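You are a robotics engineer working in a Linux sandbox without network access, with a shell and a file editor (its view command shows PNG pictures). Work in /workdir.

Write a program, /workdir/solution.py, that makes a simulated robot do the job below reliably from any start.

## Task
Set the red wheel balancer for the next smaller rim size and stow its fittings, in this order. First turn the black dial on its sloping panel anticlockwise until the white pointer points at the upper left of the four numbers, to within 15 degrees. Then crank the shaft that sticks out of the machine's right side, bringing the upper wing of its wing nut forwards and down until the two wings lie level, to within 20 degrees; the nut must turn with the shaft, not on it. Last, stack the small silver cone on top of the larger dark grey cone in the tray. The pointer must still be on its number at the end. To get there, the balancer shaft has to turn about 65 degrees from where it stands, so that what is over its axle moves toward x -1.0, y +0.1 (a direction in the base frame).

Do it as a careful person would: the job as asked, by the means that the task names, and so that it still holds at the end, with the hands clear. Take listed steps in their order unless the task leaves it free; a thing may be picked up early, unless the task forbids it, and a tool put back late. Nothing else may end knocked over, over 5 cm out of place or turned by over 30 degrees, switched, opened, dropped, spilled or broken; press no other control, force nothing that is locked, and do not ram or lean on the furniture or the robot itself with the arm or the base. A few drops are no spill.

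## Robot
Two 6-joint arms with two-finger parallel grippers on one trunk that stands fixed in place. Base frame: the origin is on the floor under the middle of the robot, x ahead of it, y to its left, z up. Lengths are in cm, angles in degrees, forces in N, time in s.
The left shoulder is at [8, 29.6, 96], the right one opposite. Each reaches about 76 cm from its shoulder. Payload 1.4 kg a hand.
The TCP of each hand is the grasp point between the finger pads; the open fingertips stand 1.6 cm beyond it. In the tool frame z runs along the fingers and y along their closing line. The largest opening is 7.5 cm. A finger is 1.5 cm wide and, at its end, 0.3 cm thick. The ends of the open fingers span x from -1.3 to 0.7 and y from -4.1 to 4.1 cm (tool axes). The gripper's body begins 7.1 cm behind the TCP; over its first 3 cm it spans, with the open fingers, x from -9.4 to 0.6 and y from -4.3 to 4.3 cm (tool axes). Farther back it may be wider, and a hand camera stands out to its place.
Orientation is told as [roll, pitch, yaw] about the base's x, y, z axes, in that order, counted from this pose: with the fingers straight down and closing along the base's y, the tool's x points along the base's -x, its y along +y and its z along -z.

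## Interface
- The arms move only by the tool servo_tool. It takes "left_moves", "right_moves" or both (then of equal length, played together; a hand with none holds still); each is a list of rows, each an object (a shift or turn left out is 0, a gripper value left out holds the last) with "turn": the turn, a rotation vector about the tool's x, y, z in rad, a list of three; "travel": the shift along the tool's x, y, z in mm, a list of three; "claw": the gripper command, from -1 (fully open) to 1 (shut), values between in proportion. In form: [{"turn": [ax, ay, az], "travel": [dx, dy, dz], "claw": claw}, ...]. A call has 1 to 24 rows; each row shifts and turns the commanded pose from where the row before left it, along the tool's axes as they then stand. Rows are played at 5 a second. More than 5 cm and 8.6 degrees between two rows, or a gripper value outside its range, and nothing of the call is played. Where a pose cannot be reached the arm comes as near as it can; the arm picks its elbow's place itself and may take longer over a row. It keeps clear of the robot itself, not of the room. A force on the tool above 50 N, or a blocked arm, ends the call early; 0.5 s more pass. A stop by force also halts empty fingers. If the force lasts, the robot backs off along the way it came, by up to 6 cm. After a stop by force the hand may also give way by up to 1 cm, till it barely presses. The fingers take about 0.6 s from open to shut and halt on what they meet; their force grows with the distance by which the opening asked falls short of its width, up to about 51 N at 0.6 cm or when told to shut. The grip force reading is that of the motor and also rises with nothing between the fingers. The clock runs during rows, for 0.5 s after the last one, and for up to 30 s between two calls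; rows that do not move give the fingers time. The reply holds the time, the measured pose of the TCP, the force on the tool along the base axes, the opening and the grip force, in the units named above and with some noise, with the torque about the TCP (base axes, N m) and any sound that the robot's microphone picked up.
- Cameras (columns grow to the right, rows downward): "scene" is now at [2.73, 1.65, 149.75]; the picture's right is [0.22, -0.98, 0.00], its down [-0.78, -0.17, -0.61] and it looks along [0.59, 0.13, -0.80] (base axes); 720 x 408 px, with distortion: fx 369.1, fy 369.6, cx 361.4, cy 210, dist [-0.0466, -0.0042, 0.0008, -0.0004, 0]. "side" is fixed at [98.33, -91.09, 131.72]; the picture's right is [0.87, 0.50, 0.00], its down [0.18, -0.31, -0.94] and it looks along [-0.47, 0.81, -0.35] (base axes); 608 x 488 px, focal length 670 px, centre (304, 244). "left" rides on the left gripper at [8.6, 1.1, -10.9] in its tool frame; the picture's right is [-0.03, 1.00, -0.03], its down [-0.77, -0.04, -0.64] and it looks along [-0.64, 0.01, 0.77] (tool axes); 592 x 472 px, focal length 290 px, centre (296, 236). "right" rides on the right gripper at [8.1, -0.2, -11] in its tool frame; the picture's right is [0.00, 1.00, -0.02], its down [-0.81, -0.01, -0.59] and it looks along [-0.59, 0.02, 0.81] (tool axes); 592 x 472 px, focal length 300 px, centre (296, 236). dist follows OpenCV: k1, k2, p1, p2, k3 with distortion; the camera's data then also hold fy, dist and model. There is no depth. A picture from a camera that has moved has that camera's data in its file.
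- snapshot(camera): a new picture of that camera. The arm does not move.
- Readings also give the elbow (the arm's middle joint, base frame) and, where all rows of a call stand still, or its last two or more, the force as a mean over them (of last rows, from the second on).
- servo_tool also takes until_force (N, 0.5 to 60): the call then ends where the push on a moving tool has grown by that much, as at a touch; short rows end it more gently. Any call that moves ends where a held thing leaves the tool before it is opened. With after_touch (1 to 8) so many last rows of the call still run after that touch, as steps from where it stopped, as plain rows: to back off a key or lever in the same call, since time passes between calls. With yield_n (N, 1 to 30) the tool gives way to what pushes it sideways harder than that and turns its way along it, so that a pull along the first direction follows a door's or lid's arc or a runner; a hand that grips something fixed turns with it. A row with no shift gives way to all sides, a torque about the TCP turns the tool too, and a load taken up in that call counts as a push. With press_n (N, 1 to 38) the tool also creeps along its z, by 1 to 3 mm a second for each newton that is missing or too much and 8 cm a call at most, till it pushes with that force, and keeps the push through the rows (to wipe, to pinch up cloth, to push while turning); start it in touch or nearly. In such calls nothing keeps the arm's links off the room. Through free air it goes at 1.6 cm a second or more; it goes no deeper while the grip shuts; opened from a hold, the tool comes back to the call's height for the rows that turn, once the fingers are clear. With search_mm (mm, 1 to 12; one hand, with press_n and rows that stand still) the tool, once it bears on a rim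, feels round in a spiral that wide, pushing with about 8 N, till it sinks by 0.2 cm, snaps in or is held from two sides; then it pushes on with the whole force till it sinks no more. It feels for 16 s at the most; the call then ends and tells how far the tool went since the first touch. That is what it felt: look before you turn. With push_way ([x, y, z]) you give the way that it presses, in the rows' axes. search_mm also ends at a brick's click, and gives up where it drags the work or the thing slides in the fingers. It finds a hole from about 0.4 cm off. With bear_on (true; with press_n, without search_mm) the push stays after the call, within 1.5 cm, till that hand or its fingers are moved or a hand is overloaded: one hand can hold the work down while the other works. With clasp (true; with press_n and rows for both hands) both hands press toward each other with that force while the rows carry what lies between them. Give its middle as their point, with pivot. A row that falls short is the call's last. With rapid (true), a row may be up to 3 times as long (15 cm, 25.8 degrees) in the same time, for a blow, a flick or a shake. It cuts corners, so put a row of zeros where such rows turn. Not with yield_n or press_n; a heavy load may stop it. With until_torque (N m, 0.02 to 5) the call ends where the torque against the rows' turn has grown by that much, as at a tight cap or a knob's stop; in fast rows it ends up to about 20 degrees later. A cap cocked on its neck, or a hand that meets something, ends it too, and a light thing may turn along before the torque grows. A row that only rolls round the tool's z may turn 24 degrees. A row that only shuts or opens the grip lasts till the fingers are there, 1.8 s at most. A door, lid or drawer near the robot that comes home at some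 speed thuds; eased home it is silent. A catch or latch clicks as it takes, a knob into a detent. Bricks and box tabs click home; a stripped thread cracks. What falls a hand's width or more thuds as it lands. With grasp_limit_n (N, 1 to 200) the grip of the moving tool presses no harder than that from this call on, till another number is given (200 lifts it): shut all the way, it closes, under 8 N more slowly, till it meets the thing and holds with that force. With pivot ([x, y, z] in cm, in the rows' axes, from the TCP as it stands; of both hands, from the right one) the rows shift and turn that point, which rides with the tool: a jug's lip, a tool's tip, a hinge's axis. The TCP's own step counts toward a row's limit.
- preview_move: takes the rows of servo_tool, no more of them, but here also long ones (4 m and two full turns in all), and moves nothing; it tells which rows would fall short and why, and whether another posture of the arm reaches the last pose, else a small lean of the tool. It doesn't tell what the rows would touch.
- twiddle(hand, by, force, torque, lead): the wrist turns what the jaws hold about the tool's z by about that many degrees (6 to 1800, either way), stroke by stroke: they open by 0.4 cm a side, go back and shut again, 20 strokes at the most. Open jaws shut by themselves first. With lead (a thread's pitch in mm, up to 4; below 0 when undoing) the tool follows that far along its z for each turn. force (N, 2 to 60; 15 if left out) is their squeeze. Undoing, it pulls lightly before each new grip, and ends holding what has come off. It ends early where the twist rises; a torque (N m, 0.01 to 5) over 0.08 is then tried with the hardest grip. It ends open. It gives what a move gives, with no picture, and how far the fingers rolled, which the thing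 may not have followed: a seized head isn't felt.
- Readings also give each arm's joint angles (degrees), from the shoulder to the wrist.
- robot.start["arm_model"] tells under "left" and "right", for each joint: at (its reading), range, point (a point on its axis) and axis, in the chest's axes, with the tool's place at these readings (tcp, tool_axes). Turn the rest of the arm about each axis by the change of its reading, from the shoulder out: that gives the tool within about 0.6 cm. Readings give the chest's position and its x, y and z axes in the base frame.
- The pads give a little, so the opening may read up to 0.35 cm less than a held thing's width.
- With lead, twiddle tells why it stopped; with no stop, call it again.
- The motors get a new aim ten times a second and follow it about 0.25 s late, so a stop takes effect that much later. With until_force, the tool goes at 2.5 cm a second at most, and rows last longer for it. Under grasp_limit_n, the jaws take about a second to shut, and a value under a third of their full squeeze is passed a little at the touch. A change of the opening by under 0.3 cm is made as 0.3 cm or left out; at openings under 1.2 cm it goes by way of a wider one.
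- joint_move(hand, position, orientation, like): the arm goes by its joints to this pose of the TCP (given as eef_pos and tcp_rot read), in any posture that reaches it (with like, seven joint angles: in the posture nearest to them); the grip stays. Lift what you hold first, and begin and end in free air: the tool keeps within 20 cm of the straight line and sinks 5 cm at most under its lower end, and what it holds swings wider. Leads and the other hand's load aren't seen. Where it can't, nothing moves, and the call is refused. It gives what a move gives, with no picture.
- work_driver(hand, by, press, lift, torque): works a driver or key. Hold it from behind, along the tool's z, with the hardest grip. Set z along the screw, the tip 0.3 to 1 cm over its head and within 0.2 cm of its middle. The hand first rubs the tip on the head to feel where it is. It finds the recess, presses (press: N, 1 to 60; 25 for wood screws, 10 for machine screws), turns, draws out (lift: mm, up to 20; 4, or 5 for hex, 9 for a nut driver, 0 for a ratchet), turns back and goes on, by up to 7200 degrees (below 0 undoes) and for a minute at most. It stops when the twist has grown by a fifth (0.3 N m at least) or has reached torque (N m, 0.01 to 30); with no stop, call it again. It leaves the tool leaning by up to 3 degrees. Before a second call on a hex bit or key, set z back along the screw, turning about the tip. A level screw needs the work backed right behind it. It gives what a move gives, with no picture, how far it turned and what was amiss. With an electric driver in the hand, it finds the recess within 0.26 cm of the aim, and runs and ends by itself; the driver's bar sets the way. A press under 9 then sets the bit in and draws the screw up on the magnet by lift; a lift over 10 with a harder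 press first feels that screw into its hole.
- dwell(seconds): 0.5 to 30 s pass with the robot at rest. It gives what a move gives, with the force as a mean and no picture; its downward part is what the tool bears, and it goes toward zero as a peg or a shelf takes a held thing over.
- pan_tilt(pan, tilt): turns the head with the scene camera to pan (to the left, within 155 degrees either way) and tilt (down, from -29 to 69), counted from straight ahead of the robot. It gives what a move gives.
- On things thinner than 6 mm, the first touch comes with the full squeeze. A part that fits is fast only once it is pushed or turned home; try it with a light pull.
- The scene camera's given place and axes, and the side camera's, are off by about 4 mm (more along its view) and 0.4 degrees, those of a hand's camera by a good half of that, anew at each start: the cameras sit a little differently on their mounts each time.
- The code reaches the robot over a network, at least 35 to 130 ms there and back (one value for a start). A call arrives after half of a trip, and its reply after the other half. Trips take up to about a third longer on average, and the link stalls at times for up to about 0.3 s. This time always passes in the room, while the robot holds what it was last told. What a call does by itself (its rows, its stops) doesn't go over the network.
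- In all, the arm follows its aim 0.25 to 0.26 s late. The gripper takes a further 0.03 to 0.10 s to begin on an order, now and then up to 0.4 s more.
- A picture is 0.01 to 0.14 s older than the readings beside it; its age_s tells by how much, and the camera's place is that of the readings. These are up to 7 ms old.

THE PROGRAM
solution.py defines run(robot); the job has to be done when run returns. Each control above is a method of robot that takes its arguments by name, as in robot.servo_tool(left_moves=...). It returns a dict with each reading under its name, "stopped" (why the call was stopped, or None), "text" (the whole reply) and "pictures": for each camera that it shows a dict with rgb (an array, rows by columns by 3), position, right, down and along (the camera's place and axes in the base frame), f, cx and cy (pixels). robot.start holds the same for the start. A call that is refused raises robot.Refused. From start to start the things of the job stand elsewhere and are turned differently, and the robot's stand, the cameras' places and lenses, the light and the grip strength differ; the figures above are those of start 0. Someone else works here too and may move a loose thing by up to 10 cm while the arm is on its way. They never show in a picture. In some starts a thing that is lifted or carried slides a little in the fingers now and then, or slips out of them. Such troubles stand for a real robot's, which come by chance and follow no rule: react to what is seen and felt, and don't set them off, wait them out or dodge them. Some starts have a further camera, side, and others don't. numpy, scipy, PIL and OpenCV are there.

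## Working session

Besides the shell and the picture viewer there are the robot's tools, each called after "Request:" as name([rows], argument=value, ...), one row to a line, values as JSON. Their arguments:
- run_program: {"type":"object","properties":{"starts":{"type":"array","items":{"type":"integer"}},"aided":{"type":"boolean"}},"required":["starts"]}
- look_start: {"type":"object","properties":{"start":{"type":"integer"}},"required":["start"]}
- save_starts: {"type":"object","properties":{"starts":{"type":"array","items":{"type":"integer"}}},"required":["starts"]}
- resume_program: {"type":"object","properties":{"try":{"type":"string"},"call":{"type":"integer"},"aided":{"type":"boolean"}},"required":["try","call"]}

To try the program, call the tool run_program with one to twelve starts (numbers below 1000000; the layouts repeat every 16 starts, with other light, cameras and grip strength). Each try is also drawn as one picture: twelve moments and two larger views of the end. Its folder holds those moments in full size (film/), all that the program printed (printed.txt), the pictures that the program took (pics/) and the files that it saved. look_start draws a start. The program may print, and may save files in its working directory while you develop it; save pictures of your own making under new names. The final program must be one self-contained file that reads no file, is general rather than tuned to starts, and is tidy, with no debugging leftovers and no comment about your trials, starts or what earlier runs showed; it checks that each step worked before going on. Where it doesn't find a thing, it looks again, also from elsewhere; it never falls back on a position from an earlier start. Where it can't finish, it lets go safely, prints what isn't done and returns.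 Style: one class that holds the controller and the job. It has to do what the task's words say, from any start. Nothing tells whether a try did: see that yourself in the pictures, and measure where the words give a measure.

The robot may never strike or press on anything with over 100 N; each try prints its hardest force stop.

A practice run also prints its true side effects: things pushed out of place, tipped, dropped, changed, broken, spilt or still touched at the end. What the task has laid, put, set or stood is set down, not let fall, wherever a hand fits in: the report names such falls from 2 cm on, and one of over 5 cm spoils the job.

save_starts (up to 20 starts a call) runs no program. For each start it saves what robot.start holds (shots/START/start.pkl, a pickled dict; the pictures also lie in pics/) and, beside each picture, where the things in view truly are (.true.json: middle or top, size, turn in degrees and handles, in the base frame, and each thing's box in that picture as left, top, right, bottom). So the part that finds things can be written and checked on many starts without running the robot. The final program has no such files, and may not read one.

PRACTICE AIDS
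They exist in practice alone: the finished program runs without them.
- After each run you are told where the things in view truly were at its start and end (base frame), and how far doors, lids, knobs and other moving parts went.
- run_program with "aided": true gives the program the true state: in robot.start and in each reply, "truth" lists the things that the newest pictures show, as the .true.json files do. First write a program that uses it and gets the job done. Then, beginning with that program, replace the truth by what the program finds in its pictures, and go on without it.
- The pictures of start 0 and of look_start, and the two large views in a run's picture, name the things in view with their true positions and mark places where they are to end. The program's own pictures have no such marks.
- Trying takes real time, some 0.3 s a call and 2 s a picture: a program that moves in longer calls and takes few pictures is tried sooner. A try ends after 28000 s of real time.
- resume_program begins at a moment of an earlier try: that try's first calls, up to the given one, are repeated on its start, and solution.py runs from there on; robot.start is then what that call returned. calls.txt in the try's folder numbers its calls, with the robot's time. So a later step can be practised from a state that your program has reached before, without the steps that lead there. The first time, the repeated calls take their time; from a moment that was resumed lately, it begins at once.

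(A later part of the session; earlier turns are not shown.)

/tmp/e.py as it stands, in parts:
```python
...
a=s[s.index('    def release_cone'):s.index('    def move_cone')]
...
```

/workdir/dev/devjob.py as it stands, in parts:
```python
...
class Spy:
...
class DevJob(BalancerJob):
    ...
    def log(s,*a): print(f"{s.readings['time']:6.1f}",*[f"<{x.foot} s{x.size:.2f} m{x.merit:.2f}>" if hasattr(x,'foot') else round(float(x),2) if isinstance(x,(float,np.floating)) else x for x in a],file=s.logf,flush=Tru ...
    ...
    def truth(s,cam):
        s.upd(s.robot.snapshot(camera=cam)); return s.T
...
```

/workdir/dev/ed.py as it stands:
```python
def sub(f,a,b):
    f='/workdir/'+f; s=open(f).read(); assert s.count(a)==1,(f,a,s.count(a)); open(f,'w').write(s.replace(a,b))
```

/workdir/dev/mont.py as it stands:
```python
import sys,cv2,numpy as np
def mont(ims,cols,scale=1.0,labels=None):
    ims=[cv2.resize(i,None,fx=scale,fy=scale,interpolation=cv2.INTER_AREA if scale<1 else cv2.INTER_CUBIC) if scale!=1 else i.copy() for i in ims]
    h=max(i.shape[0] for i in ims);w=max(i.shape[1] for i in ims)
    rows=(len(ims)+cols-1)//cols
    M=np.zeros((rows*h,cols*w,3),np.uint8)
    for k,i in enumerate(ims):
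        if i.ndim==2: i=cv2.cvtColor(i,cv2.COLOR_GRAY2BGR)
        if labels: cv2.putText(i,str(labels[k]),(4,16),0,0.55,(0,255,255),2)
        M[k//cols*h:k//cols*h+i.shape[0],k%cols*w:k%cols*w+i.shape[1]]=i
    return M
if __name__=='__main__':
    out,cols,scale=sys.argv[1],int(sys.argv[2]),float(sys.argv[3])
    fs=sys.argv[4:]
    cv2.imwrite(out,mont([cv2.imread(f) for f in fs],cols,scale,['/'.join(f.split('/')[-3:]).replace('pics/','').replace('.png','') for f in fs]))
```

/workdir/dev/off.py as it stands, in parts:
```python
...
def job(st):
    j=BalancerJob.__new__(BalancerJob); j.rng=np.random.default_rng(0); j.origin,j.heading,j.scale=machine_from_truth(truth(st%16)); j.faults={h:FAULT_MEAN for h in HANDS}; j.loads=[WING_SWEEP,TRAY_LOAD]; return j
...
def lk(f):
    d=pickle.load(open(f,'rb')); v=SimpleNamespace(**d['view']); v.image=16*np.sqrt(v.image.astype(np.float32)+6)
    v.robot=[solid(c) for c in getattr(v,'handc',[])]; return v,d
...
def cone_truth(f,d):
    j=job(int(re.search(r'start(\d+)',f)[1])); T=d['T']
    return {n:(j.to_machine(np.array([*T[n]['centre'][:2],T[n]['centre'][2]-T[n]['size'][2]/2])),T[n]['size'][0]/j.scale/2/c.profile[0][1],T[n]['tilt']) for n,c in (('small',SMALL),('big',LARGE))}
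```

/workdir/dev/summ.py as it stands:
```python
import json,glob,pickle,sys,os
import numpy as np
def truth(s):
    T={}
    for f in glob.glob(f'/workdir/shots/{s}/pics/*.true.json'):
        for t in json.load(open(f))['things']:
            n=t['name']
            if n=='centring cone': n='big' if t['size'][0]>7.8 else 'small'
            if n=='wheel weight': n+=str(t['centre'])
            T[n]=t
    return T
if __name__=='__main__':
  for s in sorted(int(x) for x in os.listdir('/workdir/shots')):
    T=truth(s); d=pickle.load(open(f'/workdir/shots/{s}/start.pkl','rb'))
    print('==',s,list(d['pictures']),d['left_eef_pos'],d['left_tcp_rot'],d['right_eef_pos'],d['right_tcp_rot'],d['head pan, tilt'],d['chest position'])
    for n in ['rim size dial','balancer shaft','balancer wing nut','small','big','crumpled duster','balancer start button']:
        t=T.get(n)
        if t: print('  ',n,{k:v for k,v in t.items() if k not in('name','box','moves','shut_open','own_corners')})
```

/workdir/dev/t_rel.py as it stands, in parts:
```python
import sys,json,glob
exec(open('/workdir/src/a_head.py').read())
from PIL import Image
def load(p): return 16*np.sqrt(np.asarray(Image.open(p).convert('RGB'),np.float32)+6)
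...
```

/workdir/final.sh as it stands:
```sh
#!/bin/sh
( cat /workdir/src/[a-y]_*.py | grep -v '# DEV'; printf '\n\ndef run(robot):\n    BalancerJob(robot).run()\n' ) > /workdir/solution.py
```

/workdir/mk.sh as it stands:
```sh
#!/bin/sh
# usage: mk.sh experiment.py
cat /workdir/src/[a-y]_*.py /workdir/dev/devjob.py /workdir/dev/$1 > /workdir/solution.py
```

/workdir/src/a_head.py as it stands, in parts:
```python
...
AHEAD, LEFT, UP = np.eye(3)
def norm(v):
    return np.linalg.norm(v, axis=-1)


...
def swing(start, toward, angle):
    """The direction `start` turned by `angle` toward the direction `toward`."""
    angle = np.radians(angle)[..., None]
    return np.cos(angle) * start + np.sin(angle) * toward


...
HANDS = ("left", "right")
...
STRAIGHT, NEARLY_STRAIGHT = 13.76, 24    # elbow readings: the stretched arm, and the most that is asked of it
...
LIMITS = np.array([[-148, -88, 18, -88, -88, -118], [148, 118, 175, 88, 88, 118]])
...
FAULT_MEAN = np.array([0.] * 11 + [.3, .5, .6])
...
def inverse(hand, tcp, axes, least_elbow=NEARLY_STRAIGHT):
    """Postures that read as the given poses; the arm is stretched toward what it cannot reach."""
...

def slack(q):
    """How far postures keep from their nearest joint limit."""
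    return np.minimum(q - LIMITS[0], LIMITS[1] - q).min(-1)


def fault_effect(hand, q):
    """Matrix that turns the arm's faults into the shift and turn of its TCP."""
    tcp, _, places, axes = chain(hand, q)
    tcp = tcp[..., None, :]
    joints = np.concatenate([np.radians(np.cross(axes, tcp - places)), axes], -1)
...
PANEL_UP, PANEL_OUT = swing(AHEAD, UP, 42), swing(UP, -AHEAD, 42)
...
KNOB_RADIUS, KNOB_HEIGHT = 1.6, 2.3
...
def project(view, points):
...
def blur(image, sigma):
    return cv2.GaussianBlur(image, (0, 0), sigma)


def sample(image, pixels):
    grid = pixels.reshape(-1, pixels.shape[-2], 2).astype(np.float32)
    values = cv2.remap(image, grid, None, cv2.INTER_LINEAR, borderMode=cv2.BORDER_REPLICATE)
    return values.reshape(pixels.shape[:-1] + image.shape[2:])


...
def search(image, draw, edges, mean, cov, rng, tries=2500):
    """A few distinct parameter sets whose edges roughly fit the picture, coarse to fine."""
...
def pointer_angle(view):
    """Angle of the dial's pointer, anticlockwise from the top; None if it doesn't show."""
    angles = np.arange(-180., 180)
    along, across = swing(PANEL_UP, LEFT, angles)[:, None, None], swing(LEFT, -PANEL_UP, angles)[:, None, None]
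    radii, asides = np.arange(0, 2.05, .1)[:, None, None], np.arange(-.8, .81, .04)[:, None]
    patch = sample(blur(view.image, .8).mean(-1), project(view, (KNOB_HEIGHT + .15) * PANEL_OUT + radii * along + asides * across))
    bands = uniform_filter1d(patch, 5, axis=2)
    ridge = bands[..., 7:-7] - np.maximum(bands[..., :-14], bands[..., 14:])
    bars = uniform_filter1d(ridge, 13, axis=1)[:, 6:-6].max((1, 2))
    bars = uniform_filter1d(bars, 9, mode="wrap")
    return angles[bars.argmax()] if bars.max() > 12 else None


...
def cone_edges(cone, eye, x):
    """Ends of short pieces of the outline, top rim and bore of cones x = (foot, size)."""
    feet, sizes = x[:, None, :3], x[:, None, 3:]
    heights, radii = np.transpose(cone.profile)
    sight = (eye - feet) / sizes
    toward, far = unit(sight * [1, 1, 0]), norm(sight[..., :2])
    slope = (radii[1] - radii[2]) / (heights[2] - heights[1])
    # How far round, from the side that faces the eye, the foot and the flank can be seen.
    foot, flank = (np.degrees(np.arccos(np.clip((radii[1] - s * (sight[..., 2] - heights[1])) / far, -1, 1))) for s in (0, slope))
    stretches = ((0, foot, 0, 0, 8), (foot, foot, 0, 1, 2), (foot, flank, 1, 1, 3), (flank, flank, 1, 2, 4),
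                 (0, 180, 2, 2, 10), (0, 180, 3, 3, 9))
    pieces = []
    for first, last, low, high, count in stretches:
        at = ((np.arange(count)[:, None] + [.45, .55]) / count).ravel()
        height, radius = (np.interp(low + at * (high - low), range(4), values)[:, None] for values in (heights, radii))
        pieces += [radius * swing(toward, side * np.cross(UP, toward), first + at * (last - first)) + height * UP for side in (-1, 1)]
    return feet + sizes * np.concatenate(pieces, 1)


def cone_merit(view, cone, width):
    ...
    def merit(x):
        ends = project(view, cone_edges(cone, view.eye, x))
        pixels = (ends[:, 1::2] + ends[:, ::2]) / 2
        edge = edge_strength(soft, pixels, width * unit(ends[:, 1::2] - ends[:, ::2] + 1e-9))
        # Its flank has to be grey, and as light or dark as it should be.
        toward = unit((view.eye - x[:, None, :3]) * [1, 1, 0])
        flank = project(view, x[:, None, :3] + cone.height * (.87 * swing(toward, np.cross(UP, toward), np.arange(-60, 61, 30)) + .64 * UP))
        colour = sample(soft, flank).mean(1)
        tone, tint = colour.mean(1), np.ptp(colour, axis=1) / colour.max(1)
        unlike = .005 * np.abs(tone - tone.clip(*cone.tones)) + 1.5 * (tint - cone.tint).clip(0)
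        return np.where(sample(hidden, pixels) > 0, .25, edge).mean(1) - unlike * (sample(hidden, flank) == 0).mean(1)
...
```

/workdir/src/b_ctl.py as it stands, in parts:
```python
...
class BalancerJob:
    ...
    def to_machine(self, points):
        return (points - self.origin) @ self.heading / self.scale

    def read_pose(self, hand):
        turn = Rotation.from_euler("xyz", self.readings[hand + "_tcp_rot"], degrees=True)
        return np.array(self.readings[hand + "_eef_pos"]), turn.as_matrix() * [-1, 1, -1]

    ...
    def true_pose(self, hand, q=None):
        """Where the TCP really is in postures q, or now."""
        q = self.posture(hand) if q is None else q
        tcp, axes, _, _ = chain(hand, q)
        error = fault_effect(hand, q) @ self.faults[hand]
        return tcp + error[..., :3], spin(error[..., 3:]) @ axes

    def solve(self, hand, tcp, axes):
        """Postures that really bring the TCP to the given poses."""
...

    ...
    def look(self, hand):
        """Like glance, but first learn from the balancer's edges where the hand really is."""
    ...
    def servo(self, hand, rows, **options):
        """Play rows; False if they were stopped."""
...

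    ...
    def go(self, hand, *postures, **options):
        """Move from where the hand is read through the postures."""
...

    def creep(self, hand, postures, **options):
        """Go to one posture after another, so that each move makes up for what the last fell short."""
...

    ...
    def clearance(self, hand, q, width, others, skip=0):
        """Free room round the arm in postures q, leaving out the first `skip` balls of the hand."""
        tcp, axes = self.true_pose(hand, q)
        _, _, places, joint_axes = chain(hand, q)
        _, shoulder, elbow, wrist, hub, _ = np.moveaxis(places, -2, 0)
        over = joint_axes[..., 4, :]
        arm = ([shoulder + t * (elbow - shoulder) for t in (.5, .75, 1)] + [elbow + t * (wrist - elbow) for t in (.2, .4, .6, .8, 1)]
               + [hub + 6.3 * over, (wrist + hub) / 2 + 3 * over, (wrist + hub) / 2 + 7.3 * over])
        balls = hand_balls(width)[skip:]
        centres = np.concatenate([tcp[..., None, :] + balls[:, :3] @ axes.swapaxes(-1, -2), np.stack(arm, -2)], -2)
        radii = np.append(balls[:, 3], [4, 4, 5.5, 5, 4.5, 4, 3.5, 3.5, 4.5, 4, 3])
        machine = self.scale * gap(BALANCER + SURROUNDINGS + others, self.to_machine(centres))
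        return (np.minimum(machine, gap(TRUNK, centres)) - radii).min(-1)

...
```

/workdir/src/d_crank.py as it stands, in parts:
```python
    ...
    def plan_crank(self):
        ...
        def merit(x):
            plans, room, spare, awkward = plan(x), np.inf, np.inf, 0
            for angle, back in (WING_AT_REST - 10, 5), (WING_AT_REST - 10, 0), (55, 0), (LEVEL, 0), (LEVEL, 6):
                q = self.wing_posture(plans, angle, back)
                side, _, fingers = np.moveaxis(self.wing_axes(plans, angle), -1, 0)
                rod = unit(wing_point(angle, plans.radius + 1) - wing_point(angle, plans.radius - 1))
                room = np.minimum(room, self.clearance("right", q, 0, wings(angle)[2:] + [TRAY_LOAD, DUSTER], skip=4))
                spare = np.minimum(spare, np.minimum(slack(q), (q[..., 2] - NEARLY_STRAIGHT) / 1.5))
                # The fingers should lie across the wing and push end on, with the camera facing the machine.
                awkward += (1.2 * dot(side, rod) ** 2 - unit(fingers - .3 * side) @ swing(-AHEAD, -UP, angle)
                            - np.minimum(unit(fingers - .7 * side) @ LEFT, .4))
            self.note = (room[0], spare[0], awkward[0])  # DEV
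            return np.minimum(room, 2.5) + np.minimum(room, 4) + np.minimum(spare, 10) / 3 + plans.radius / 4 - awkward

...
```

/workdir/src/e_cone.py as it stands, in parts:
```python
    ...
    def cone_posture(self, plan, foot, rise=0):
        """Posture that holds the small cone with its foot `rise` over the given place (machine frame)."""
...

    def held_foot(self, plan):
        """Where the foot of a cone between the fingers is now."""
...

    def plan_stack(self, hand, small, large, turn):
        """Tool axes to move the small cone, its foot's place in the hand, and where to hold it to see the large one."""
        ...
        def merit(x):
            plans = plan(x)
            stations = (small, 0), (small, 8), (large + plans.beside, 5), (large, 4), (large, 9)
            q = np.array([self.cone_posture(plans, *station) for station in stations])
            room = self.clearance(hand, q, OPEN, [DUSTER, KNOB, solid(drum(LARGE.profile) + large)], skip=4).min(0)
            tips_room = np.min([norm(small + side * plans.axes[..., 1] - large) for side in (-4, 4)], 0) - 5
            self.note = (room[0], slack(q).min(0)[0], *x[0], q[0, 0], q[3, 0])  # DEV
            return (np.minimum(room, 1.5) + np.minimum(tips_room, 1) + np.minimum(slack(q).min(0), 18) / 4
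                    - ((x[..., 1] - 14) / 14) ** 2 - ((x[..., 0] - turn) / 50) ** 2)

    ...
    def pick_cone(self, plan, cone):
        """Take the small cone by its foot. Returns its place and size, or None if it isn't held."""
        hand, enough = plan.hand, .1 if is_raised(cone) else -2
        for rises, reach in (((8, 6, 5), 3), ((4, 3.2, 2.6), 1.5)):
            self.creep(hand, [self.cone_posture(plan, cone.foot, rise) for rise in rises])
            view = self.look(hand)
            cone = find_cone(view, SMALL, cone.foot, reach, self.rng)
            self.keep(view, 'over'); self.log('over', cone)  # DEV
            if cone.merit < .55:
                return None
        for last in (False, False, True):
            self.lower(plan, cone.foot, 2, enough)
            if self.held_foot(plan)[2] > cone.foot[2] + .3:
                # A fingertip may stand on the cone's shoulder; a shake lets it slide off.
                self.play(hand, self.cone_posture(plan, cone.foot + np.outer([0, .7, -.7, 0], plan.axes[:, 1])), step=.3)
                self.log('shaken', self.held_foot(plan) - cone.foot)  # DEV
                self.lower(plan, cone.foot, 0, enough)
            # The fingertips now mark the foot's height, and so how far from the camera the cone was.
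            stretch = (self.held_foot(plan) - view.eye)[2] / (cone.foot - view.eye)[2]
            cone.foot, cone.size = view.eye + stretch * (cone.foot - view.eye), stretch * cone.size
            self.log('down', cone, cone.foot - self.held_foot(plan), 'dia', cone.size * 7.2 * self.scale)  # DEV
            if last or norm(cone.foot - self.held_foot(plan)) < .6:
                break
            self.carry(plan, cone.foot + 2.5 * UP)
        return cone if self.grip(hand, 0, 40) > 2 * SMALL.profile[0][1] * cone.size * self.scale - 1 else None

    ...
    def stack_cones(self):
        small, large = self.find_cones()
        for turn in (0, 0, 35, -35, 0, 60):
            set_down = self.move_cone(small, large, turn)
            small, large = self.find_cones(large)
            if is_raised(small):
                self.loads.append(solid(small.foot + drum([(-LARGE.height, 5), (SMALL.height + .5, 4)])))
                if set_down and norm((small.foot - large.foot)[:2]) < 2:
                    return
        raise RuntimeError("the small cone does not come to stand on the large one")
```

```bash
cd /workdir && for d in runs/0[1-5]*; do s=${d##*start}; s=${s%%[^0-9]*}; [ -f $d/log.txt ] && n=$(grep -c "picked" $d/log.txt) && [ $n -gt 0 ] && echo "L$((s%16)) $(basename $d) $(grep -E 'picked|left the tool' $d/log.txt | awk '{if ($2=="picked") {printf "%s ", $3; t=$1} else printf "SLIP(%.0fs) ", $1-t}')"; done | sort -V
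```

```text
L0 026_start48 6.57 
L0 050_start64 6.59 
L1 021_start33 6.68 
L1 026_start49 6.67 
L1 028_start33 6.68 6.55 
L1 050_start65 6.68 
L2 021_start34 7.41 
L2 029_start18 0 0.3 -0.3 0.6 -0.6 
L2 039_start50 7.4 
L2 050_start66 7.42 
L4 020_start4 7.16 
L5 026_start53 7.28 
L5 027_start21 7.31 
L5 049_start37 7.27 
L5 049_start69 7.29 
L6 021_start38 7.0 
L6 039_start54 7.5 7.0 
L6 049_start54 7.0 
L6 049_start70 7.01 
L7 020_start7 6.97 
L7 026_start55 6.95 6.92 
L7 027_start23 6.9 6.93 
L7 027_start39 6.94 SLIP(13s) 6.86 
L7 027_start71 6.93 
L7 028_start23 6.96 7.05 
L7 049_start87 6.97 
L7 050_start103 6.99 
L7 050_start119 6.92 
L9 020_start9 6.23 
L9 027_start57 6.29 
L9 049_start73 6.31 
L10 021_start42 6.62 
L10 027_start58 6.62 
L10 049_start74 6.64 
L11 027_start43 7.14 
L11 027_start59 SLIP(49s) SLIP(68s) 7.12 
L11 028_start59 7.12 7.1 7.08 6.99 
L11 049_start75 7.13 
L12 021_start44 6.96 
L12 026_start60 6.93 
L12 050_start76 6.96 
L13 021_start45 6.63 SLIP(17s) 6.45 
L13 039_start61 6.61 
L13 049_start61 6.61 
L14 020_start14 7.33 
L14 021_start46 7.34 
L14 028_start46 7.37 SLIP(82s) 3.17 7.41 
L14 029_start14 0 0.3 -0.3 0.6 -0.6 
L14 029_start30 0 0.3 -0.3 0.6 -0.6 
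L14 029_start46 0 0.3 -0.3 0.6 -0.6 
L14 039_start62 7.33 
L14 050_start78 7.35 SLIP(6s) 7.35 SLIP(5s) 7.4 SLIP(8s) 0.0 7.33 
L15 021_start47 6.55 
L15 039_start63 6.55 
L15 050_start79 6.56 
```

```bash
cd /workdir && sed -n 108,119p runs/050_start78/calls.txt; cat > dev/x9.py <<'E'
def run(robot):
    j=DevJob.__new__(DevJob); j.T={}; j.logf=open('log.txt','a'); j.robot=Spy(robot,j); j.readings=robot.start; j.faults={h:FAULT_MEAN for h in HANDS}
    h='right'; tcp,axes=j.true_pose(h)
    for k in range(9):
        if k: j.go(h,j.solve(h,tcp+.87*k*UP,axes),step=1)
        T=j.truth(h); r=j.readings
        j.log(k,j.true_pose(h)[0]-tcp,'cone',T['small']['centre'],'tilt',T['small']['tilt'],'w',r[h+'_gripper_width'],r[h+'_finger_force'],r[h+'_ft_force'],r[h+'_tcp_rot'])
E
./mk.sh x9.py
```

```text
108 168.2 s servo_tool
109 169.4 s servo_tool
110 170.6 s servo_tool
111 171.8 s servo_tool
112 173.0 s servo_tool
113 174.2 s servo_tool
114 175.6 s servo_tool
115 176.5 s servo_tool
116 177.7 s servo_tool
117 179.1 s servo_tool
118 180.3 s servo_tool
119 181.6 s servo_tool
```

Request:
resume_program(try="050_start78", call=114, aided=true)

```text
start 78: the program ran to its end; ended at 186 s after 17 calls; force stops 0; side effects: none; picture: runs/051_start78/film.png
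truly, at the start (base frame, cm): rim size dial middle [68.1, -37.3, 95.9], turned to 160.0 degrees (shut 0.0, open 240.0); balancer shaft middle [22.9, -42.1, 72.5], turned to 25.0 degrees (shut 0.0, open 360.0); centring cone middle [49.9, -6.1, 89.8], turned -138.0 degrees; centring cone middle [41.5, -19.6, 90.2], turned 119.0 degrees; wheel weight middle [34.4, -7.4, 88.4], turned 74.0 degrees; wheel weight middle [55.9, 12.7, 88.4], turned -122.0 degrees; wheel weight middle [44.1, 4.7, 88.4], turned -118.0 degrees; wheel weight middle [67.2, 23.4, 88.4], turned -140.0 degrees; crumpled duster middle [57.1, -19.3, 91.0], its own corners [[57.5, -4.0, 88.1], [42.3, -22.6, 88.0], [56.9, -34.0, 88.1], [71.3, -15.3, 88.1]], 51% lying open; balancer wing nut middle [14.9, -49.3, 72.5], turned to 0.0 degrees (shut 0.0, open 180.0); balancer start button middle [58.9, -43.8, 94.1], slid to -0.0 (shut 0.0, open 0.6); spanner middle [65.4, 11.3, 88.3], turned -136.0 degrees; balancer calibrate button middle [62.5, -47.7, 98.9], slid to -0.0 (shut 0.0, open 0.6)
truly, at the end (base frame, cm): rim size dial middle [68.1, -37.3, 95.9], turned to 77.9 degrees (shut 0.0, open 240.0); balancer shaft middle [22.9, -42.1, 72.5], turned to 93.1 degrees (shut 0.0, open 360.0); centring cone middle [50.0, -5.8, 89.8], turned -139.0 degrees; centring cone middle [41.5, -19.6, 90.2], turned 119.0 degrees; wheel weight middle [44.1, 4.7, 88.4], turned -118.0 degrees; wheel weight middle [34.4, -7.4, 88.4], turned 74.0 degrees; crumpled duster middle [57.2, -19.3, 90.9], its own corners [[57.4, -4.0, 88.1], [42.3, -22.6, 88.0], [56.9, -33.9, 88.1], [71.2, -15.3, 88.1]], 51% lying open; wheel weight middle [55.9, 12.7, 88.4], turned -122.0 degrees; spanner middle [65.4, 11.3, 88.3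], turned -136.0 degrees; weights bag middle [75.6, -4.3, 89.4]; wheel weight middle [67.2, 23.4, 88.4], turned -140.0 degrees; balancer start button middle [58.9, -43.8, 94.1], slid to -0.0 (shut 0.0, open 0.6); balancer calibrate button middle [62.5, -47.7, 98.9], slid to -0.0 (shut 0.0, open 0.6)
truly, parts that move: rim size dial turns from 0 (shut) to 240 (open) degrees: 160 at the start, 77.5 to 161 on the way, 77.9 at the end; balancer shaft turns from 0 (shut) to 360 (open) degrees: 25 at the start, 25 to 93.1 on the way, 93.1 at the end; balancer wing nut turns from 0 (shut) to 180 (open) degrees: 0 at the start, 0 to 0.1 on the way, 0.1 at the end; balancer start button slides from 0 (shut) to 6 (open) mm: -0 at the start, -0 to -0 on the way, -0 at the end; balancer calibrate button slides from 0 (shut) to 6 (open) mm: -0 at the start, -0 to -0 on the way, -0 at the end
```

```bash
cd /workdir && cat runs/051*/log.txt; ls runs/051*/pics | head -30
```

```text
 175.6 0 [0. 0. 0.] cone [49.9, -6.0, 89.8] tilt 0 w 7.35 32.8 [1.6, 1.3, 4.6] [-5.7, -24.5, 0.4]
 176.6 1 [ 0. -0.  0.] cone [49.9, -6.0, 89.8] tilt 0 w 7.35 33.1 [-4.8, -2.6, -1.4] [-5.7, -24.5, 0.4]
 177.9 2 [-0.8 -0.4  0.5] cone [49.2, -6.4, 90.0] tilt 3 w 7.35 33.2 [-6.4, -4.4, -3.3] [-7.1, -21.8, 1.0]
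 179.4 3 [-0.6 -0.2  1.1] cone [49.4, -6.2, 90.7] tilt 3 w 7.35 32.7 [-2.5, -1.2, -5.3] [-6.6, -22.2, 0.7]
 181.5 STOP stopped in row 4 (right hand): the held thing left the tool; the commanded pose is now the measured one
 181.5 4 [0.5 0.4 4.6] cone [50.0, -5.8, 89.8] tilt 0 w 4.5 0.1 [3.8, 2.2, 1.3] [-4.5, -26.6, -0.2]
 182.7 5 [-0.  -0.1  4.4] cone [50.0, -5.8, 89.8] tilt 0 w 0.47 0.0 [-2.1, 0.2, -1.0] [-5.7, -24.5, 0.3]
 183.7 6 [-0.  -0.   5.2] cone [50.0, -5.8, 89.8] tilt 0 w 0.03 0.2 [-8.8, -6.6, -3.8] [-5.7, -24.6, 0.4]
 184.8 7 [-0.   0.1  6.1] cone [50.0, -5.8, 89.8] tilt 0 w 0.03 0.1 [-5.6, -3.1, -3.3] [-5.7, -24.6, 0.4]
 185.8 8 [-0.   0.   6.9] cone [50.0, -5.8, 89.8] tilt 0 w 0.03 0.1 [-6.9, -4.1, -2.5] [-5.7, -24.5, 0.3]
141_right.json
141_right.png
143_right.json
143_right.png
145_right.json
145_right.png
147_right.json
147_right.png
149_right.json
149_right.png
151_right.json
151_right.png
153_right.json
153_right.png
156_right.json
156_right.png
158_right.json
158_right.png
```

```bash
cd /workdir && python3 -c "
from PIL import Image
ims=[Image.open(f'runs/051_start78/pics/{n}_right.png') for n in (141,145,147,149)]
W,H=ims[0].size
o=Image.new('RGB',(2*W,2*H))
for i,m in enumerate(ims): o.paste(m,((i%2)*W,(i//2)*H))
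o.point(lambda v:int(255*(v/255)**.7)).save('/tmp/s78.png')"
```

```text
(no output)
```

View /tmp/s78.png

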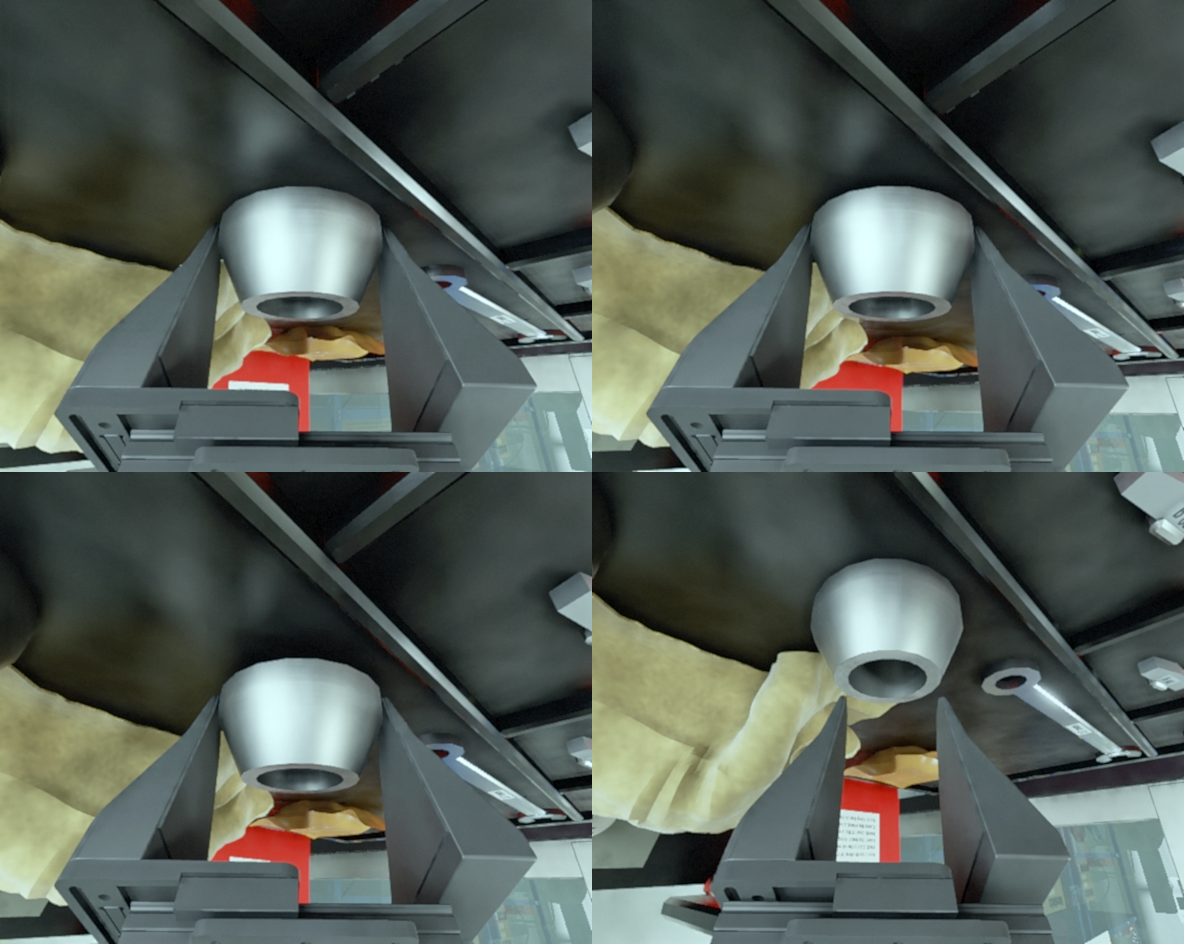

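```bash
cd /workdir && grep picked runs/039_start62/log.txt; t=$(grep picked runs/039_start62/log.txt | awk '{print $1}'); grep -A8 " $t s" runs/039_start62/calls.txt; cat > dev/x9.py <<'E'
def run(robot):
    j=DevJob.__new__(DevJob); j.T={}; j.logf=open('log.txt','a'); j.robot=Spy(robot,j); j.readings=robot.start; j.faults={h:FAULT_MEAN for h in HANDS}
    h='right'
    def rep(k):
        T=j.truth(h); r=j.readings
        j.log(k,'cone-tcp',np.array(T['small']['centre'])-j.true_pose(h)[0],'z',T['small']['centre'][2],'tilt',T['small']['tilt'],'w',r[h+'_gripper_width'],r[h+'_finger_force'])
    rep('start'); up=UP@j.read_pose(h)[1]
    for amp in (10,20,30,45):
        j.servo(h,[{'travel':(s*amp*up).tolist()} for s in (1,0,-1,0)*4]); rep(amp)
E
./mk.sh x9.py
```

```text
 187.2 picked 7.33
129 187.2 s servo_tool
130 188.2 s servo_tool
131 189.4 s servo_tool
132 190.9 s servo_tool
133 192.3 s servo_tool
134 193.8 s servo_tool
135 194.8 s servo_tool
136 196.1 s servo_tool
137 197.3 s servo_tool
```

Request:
resume_program(try="039_start62", call=132, aided=true)

```text
start 62: the program ran to its end; ended at 207 s after 9 calls; force stops 0; side effects: cone is still touched; picture: runs/052_start62/film.png
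truly, at the start (base frame, cm): rim size dial middle [68.1, -37.3, 95.9], turned to 160.0 degrees (shut 0.0, open 240.0); balancer shaft middle [22.9, -42.1, 72.5], turned to 25.0 degrees (shut 0.0, open 360.0); centring cone middle [49.9, -6.1, 89.8], turned -138.0 degrees; centring cone middle [41.5, -19.6, 90.2], turned 119.0 degrees; wheel weight middle [34.4, -7.4, 88.4], turned 74.0 degrees; wheel weight middle [55.9, 12.7, 88.4], turned -122.0 degrees; wheel weight middle [44.1, 4.7, 88.4], turned -118.0 degrees; wheel weight middle [67.2, 23.4, 88.4], turned -140.0 degrees; crumpled duster middle [57.1, -19.3, 91.0], its own corners [[57.5, -4.0, 88.1], [42.3, -22.6, 88.0], [56.9, -34.0, 88.1], [71.3, -15.3, 88.1]], 51% lying open; balancer wing nut middle [14.9, -49.3, 72.5], turned to 0.0 degrees (shut 0.0, open 180.0); spanner middle [65.4, 11.3, 88.3], turned -136.0 degrees; balancer start button middle [58.9, -43.8, 94.1], slid to -0.0 (shut 0.0, open 0.6); balancer calibrate button middle [62.5, -47.7, 98.9], slid to -0.0 (shut 0.0, open 0.6)
truly, at the end (base frame, cm): rim size dial middle [68.1, -37.3, 95.9], turned to 78.2 degrees (shut 0.0, open 240.0); balancer shaft middle [22.9, -42.1, 72.5], turned to 91.4 degrees (shut 0.0, open 360.0); centring cone middle [49.9, -6.2, 90.6], turned -138.0 degrees; centring cone middle [41.5, -19.6, 90.2], turned 119.0 degrees; wheel weight middle [44.1, 4.7, 88.4], turned -118.0 degrees; wheel weight middle [34.4, -7.4, 88.4], turned 74.0 degrees; crumpled duster middle [57.2, -19.3, 91.0], its own corners [[57.5, -4.0, 88.2], [42.3, -22.6, 88.0], [57.0, -34.0, 88.1], [71.2, -15.3, 88.1]], 51% lying open; wheel weight middle [55.9, 12.7, 88.4], turned -122.0 degrees; spanner middle [65.4, 11.3, 88.3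], turned -136.0 degrees; weights bag middle [75.6, -4.3, 89.4]; wheel weight middle [67.2, 23.4, 88.4], turned -140.0 degrees; balancer start button middle [58.9, -43.8, 94.1], slid to -0.0 (shut 0.0, open 0.6); balancer calibrate button middle [62.5, -47.7, 98.9], slid to -0.0 (shut 0.0, open 0.6)
truly, parts that move: rim size dial turns from 0 (shut) to 240 (open) degrees: 160 at the start, 77.7 to 160 on the way, 78.2 at the end; balancer shaft turns from 0 (shut) to 360 (open) degrees: 25 at the start, 25 to 91.4 on the way, 91.4 at the end; balancer wing nut turns from 0 (shut) to 180 (open) degrees: 0 at the start, 0 to 0.1 on the way, 0.1 at the end; balancer start button slides from 0 (shut) to 6 (open) mm: -0 at the start, -0 to -0 on the way, -0 at the end; balancer calibrate button slides from 0 (shut) to 6 (open) mm: -0 at the start, -0 to -0 on the way, -0 at the end
```

```bash
cd /workdir && cat runs/052*/log.txt
```

```text
 190.9 start cone-tcp [1.3 1.3 1.3] z 90.7 tilt 3 w 7.33 33.0
 194.9 10 cone-tcp [1.3 1.2 1.4] z 91.2 tilt 3 w 7.33 33.3
 198.9 20 cone-tcp [1.3 1.3 1.3] z 90.8 tilt 3 w 7.33 33.4
 202.8 30 cone-tcp [1.3 1.3 1.3] z 90.5 tilt 4 w 7.33 33.3
 206.8 45 cone-tcp [1.4 1.3 1.3] z 90.6 tilt 3 w 7.33 33.2
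```

```bash
cd /workdir/dev && cat > p1.py <<'E'
from off import *
for st in (0,1,2,5,6,7,9,10,11,12,13,14,15)[int(sys.argv[1])::2]:
    j=job(st); T=truth(st)
    f=sorted(glob.glob('../runs/0[2-5]*/v*_head.pkl')); f=[x for x in f if int(re.search(r'start(\d+)',x)[1])%16==st]
    for x in f:
        d=pickle.load(open(x,'rb'))
        if 'small' in d['T'] and 'big' in d['T']: break
    c=cone_truth(x,d); s=''
    for turn in (0,25,-25,-35,50):
        P=[j.plan_stack(h,c['small'][0],c['big'][0],turn) for h in HANDS]; p=max(P,key=lambda p:p.merit)
        q=[j.cone_posture(p,c['small'][0]),j.cone_posture(p,c['big'][0],4)]
        sh=[norm(j.to_machine(j.true_pose(p.hand,a)[0]+j.true_pose(p.hand,a)[1]@p.foot)-b) for a,b in zip(q,(c['small'][0],c['big'][0]+4*UP/j.scale))]
        s+=f" | {turn}: {p.hand[0]} m{p.merit:4.1f} el{min(q[0][2],q[1][2]):4.0f} tilt{np.degrees(np.arccos(-p.axes[2,2])):3.0f} sh{max(sh):.1f}"
    print(st,s,flush=True)
E
echo BEFORE; python3 p1.py 1 | grep "^14"
python3 - <<'E'
from ed import sub
sub('src/a_head.py','''def slack(q):
    """How far postures keep from their nearest joint limit."""
    return np.minimum(q - LIMITS[0], LIMITS[1] - q).min(-1)
''','''def slack(q):
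    """How far postures keep from their nearest joint limit."""
    return np.minimum(q - LIMITS[0], LIMITS[1] - q).min(-1)


def ease(q):
    """Like slack, but a stretched elbow counts too; far below zero where the pose is out of reach."""
    return np.minimum(slack(q), np.interp(q[..., 2] - NEARLY_STRAIGHT, (0, 3, 30), (-100, 2, 20)))
''')
sub('src/d_crank.py','np.minimum(spare, np.minimum(slack(q), (q[..., 2] - NEARLY_STRAIGHT) / 1.5))','np.minimum(spare, ease(q))')
sub('src/e_cone.py','np.minimum(slack(q).min(0), 18) / 4','np.minimum(ease(q).min(0), 18) / 4')
sub('src/e_cone.py','''            self.creep(hand, [self.cone_posture(plan, cone.foot, rise) for rise in rises])
            view = self.look(hand)
''','''            self.creep(hand, [self.cone_posture(plan, cone.foot, rise) for rise in rises])
            if norm((self.held_foot(plan) - cone.foot)[:2]) > 1.5:
                return None
            view = self.look(hand)
''')
sub('src/e_cone.py','for turn in (0, 0, 35, -35, 0, 60):','for turn in (0, 0, 25, 0, -25, 0, 50, 0):')
E
echo AFTER; (python3 p1.py 0 > /tmp/a.txt & python3 p1.py 1 > /tmp/b.txt; wait); sort -n /tmp/a.txt /tmp/b.txt
```

```text
BEFORE
14  | 0: r m 5.7 el  68 tilt 26 sh0.0 | 25: r m 6.3 el  68 tilt 25 sh0.0 | -25: r m 4.7 el  68 tilt 27 sh0.0 | -35: r m 4.2 el  68 tilt 27 sh0.0 | 50: r m 6.3 el  68 tilt 25 sh0.0
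AFTER
0  | 0: l m 6.9 el 111 tilt 18 sh0.0 | 25: l m 6.7 el 112 tilt 19 sh0.0 | -25: l m 6.7 el 112 tilt 19 sh0.0 | -35: l m 6.5 el 114 tilt 20 sh0.0 | 50: l m 6.4 el 107 tilt 23 sh0.0
1  | 0: l m 7.0 el 102 tilt 17 sh0.0 | 25: l m 6.7 el 104 tilt 18 sh0.0 | -25: l m 6.7 el 105 tilt 19 sh0.0 | -35: l m 6.5 el 107 tilt 20 sh0.0 | 50: l m 6.2 el 107 tilt 23 sh0.0
2  | 0: l m 6.9 el  78 tilt 18 sh0.0 | 25: l m 6.8 el  79 tilt 18 sh0.0 | -25: l m 6.8 el  79 tilt 18 sh0.0 | -35: l m 6.7 el  81 tilt 20 sh0.0 | 50: l m 6.4 el  83 tilt 23 sh0.0
5  | 0: l m 6.3 el  64 tilt 25 sh0.0 | 25: l m 6.0 el  64 tilt 26 sh0.0 | -25: l m 6.3 el  64 tilt 25 sh0.0 | -35: l m 6.1 el  64 tilt 25 sh0.0 | 50: l m 5.3 el  64 tilt 28 sh0.0
6  | 0: l m 6.9 el  71 tilt 18 sh0.0 | 25: l m 6.8 el  71 tilt 19 sh0.0 | -25: l m 6.8 el  71 tilt 18 sh0.0 | -35: l m 6.6 el  75 tilt 20 sh0.0 | 50: l m 6.3 el  74 tilt 23 sh0.0
7  | 0: l m 6.3 el  71 tilt 25 sh0.0 | 25: l m 6.5 el  71 tilt 24 sh0.0 | -25: l m 5.9 el  71 tilt 26 sh0.0 | -35: l m 5.7 el  71 tilt 27 sh0.0 | 50: l m 6.3 el  71 tilt 24 sh0.0
9  | 0: l m 5.6 el  62 tilt 29 sh0.0 | 25: l m 6.0 el  62 tilt 28 sh0.0 | -25: l m 4.9 el  62 tilt 30 sh0.0 | -35: l m 4.5 el  62 tilt 31 sh0.0 | 50: l m 6.1 el  62 tilt 27 sh0.0
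10  | 0: l m 6.9 el 100 tilt 18 sh0.0 | 25: l m 6.7 el 101 tilt 19 sh0.0 | -25: l m 6.7 el 101 tilt 19 sh0.0 | -35: l m 6.6 el 106 tilt 22 sh0.0 | 50: l m 6.6 el  98 tilt 23 sh0.0
11  | 0: l m 6.2 el  66 tilt 26 sh0.0 | 25: l m 5.9 el  66 tilt 27 sh0.0 | -25: l m 6.1 el  66 tilt 26 sh0.0 | -35: l m 6.0 el  66 tilt 26 sh0.0 | 50: l m 5.2 el  66 tilt 29 sh0.0
12  | 0: l m 6.6 el  65 tilt 23 sh0.0 | 25: l m 6.3 el  65 tilt 24 sh0.0 | -25: l m 6.6 el  65 tilt 22 sh0.0 | -35: l m 6.5 el  65 tilt 22 sh0.0 | 50: l m 5.7 el  65 tilt 26 sh0.0
13  | 0: l m 6.9 el  70 tilt 18 sh0.0 | 25: l m 6.7 el  71 tilt 18 sh0.0 | -25: l m 6.7 el  71 tilt 19 sh0.0 | -35: l m 6.5 el  75 tilt 20 sh0.0 | 50: l m 6.3 el  65 tilt 23 sh0.0
14  | 0: r m 5.5 el  71 tilt 27 sh0.0 | 25: r m 6.1 el  71 tilt 26 sh0.0 | -25: r m 4.5 el  71 tilt 29 sh0.0 | -35: r m 4.0 el  71 tilt 29 sh0.0 | 50: r m 6.3 el  71 tilt 26 sh0.0
15  | 0: l m 6.9 el 100 tilt 18 sh0.0 | 25: l m 6.7 el 101 tilt 19 sh0.0 | -25: l m 6.7 el 101 tilt 19 sh0.0 | -35: l m 6.5 el 103 tilt 20 sh0.0 | 50: l m 6.2 el  96 tilt 23 sh0.0
```

```bash
cd /workdir/dev && cat > p2.py <<'E'
from off import *
j=job(14); f='../runs/050_start78/'
heads=sorted(glob.glob(f+'v*_head.pkl')); d=pickle.load(open(heads[0],'rb')); c=cone_truth(heads[0],d)
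for name,e in (('old',slack),('new',ease)):
    globals()['ease']=e
    for h in HANDS:
        p=j.plan_stack(h,c['small'][0],c['big'][0],-35); q=j.cone_posture(p,c['small'][0]); t,a=j.true_pose(h,q)
        print(name,h,round(p.merit,1),q,'short',norm(j.to_machine(t+a@p.foot)-c['small'][0]).round(1))
for x in sorted(glob.glob(f+'v*_over.pkl')):
    v,d=lk(x); o,H,s=d['mach']; eye,ax=v.in_hand; axes=H@v.axes@ax.T; tcp=o+s*H@v.eye-axes@eye
    print(x[-13:],tcp,'as left',inverse('left',tcp,axes,STRAIGHT),'as right',inverse('right',tcp,axes,STRAIGHT))
E
python3 p2.py
```

```text
old left 0.3 [-35.7  37.6  80.7  17.3 -15.4  16. ] short 0.0
old right 4.0 [ 32.9  38.8  70.8  48.3 -21.3  44. ] short 0.0
new left 0.3 [-35.8  37.6  80.7  17.2 -15.3  15.9] short 0.0
new right 4.0 [ 33.   38.9  70.8  48.4 -21.7  44.7] short 0.0
v004_over.pkl [48.4 -6.4 95.6] as left [-43.3  64.1  13.8  79.4  17.3 -35.2] as right [ 31.8  34.9  65.4  56.3 -16.2  33. ]
v005_over.pkl [49.3 -5.4 92.6] as left [-41.6  67.2  13.8  76.6  16.5 -34.5] as right [ 32.2  38.9  65.7  52.5 -15.9  32.9]
v007_over.pkl [48.4 -6.  95.8] as left [-43.2  63.9  13.8  79.2  18.2 -35.3] as right [ 32.4  34.5  65.9  55.2 -16.5  32.9]
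v008_over.pkl [49.  -5.  92.8] as left [-41.6  66.7  13.8  76.9  16.8 -35. ] as right [ 32.9  38.6  65.7  52.6 -16.1  32.7]
v010_over.pkl [48.4 -6.  95.7] as left [-43.   64.3  13.8  83.9  19.8 -46.1] as right [ 31.3  35.5  64.1  56.  -10.9  22.7]
v011_over.pkl [48.8 -5.4 92.3] as left [-42.1  67.5  13.8  80.9  19.2 -46.6] as right [ 31.6  37.8  68.1  50.4 -10.7  21.9]
v013_over.pkl [46.7 -2.9 94.3] as left [-38.3  64.6  13.8  87.2 -11.1  37.2] as right [ 34.7  64.6  13.8 108.4 -16.9 112.7]
v014_over.pkl [48.4 -3.7 93.7] as left [-38.   65.6  13.8  83.1 -11.   37.9] as right [ 34.   65.4  13.8 106.2 -20.  112.5]
v016_over.pkl [51.3 -6.8 95.7] as left [-41.7  64.9  13.8  70.9  15.2 -24.1] as right [ 31.6  38.6  60.6  55.6 -23.1  39.8]
v017_over.pkl [51.5 -5.9 93. ] as left [-40.9  61.7  25.6  62.6  15.3 -24.3] as right [ 32.1  40.2  63.9  50.6 -22.7  39.5]
```

```bash
cd /workdir && ./final.sh && wc solution.py && python3 -m py_compile solution.py && (python3 -m pyflakes solution.py 2>&1 | head); grep -n -i "truth\|self\.T\b\|self\.log\|self\.keep\|open(\|DEV\|self\.note\|pickle" solution.py; awk 'length>130{print FILENAME": "FNR": "length}' solution.py; python3 - <<'E'
import ast,re
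s=open('/workdir/solution.py').read(); t=ast.parse(s)
names=[n.name for n in ast.walk(t) if isinstance(n,ast.FunctionDef)]+[x.id for n in t.body if isinstance(n,ast.Assign) for tg in n.targets for x in ast.walk(tg) if isinstance(x,ast.Name)]
print('unused',[n for n in set(names) if len(re.findall(r'\b'+n+r'\b',s))<2])
for f in ast.walk(t):
    if isinstance(f,ast.FunctionDef):
        st={x.id for x in ast.walk(f) if isinstance(x,ast.Name) and isinstance(x.ctx,ast.Store)}|{a.arg for a in f.args.args}
        ld={x.id for x in ast.walk(f) if isinstance(x,ast.Name) and isinstance(x.ctx,ast.Load)}
        if st-ld-{'_','self'}: print(f.name,st-ld-{'_','self'})
E
```

```text
 1182  7906 62880 solution.py
python3.13: No module named pyflakes
solution.py: 440: 131
solution.py: 486: 134
solution.py: 504: 140
solution.py: 715: 133
unused ['__init__']
```

```bash
cd /workdir/dev && python3 - <<'E'
from ed import sub
sub('src/a_head.py','''    patch = sample(blur(view.image, .8).mean(-1), project(view, (KNOB_HEIGHT + .15) * PANEL_OUT + radii * along + asides * across))
''','''    face = (KNOB_HEIGHT + .15) * PANEL_OUT + radii * along + asides * across
    patch = sample(blur(view.image, .8).mean(-1), project(view, face))
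''')
sub('src/a_head.py','''        pieces += [radius * swing(toward, side * np.cross(UP, toward), first + at * (last - first)) + height * UP for side in (-1, 1)]
''','''        for side in (-1, 1):
            pieces.append(radius * swing(toward, side * np.cross(UP, toward), first + at * (last - first)) + height * UP)
''')
sub('src/a_head.py','''        flank = project(view, x[:, None, :3] + cone.height * (.87 * swing(toward, np.cross(UP, toward), np.arange(-60, 61, 30)) + .64 * UP))
''','''        around = swing(toward, np.cross(UP, toward), np.arange(-60, 61, 30))
        flank = project(view, x[:, None, :3] + cone.height * (.87 * around + .64 * UP))
''')
sub('src/b_ctl.py','''        arm = ([shoulder + t * (elbow - shoulder) for t in (.5, .75, 1)] + [elbow + t * (wrist - elbow) for t in (.2, .4, .6, .8, 1)]
''','''        arm = ([shoulder + t * (elbow - shoulder) for t in (.5, .75, 1)]
               + [elbow + t * (wrist - elbow) for t in (.2, .4, .6, .8, 1)]
''')
E
cd .. && ./final.sh && python3 -m py_compile solution.py && tail -5 solution.py && md5sum solution.py
```

```text
                print(f"The hands are not parked, since {trouble}.")


def run(robot):
    BalancerJob(robot).run()
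7e14d75fa89a40655204c6955c66106f  solution.py
```

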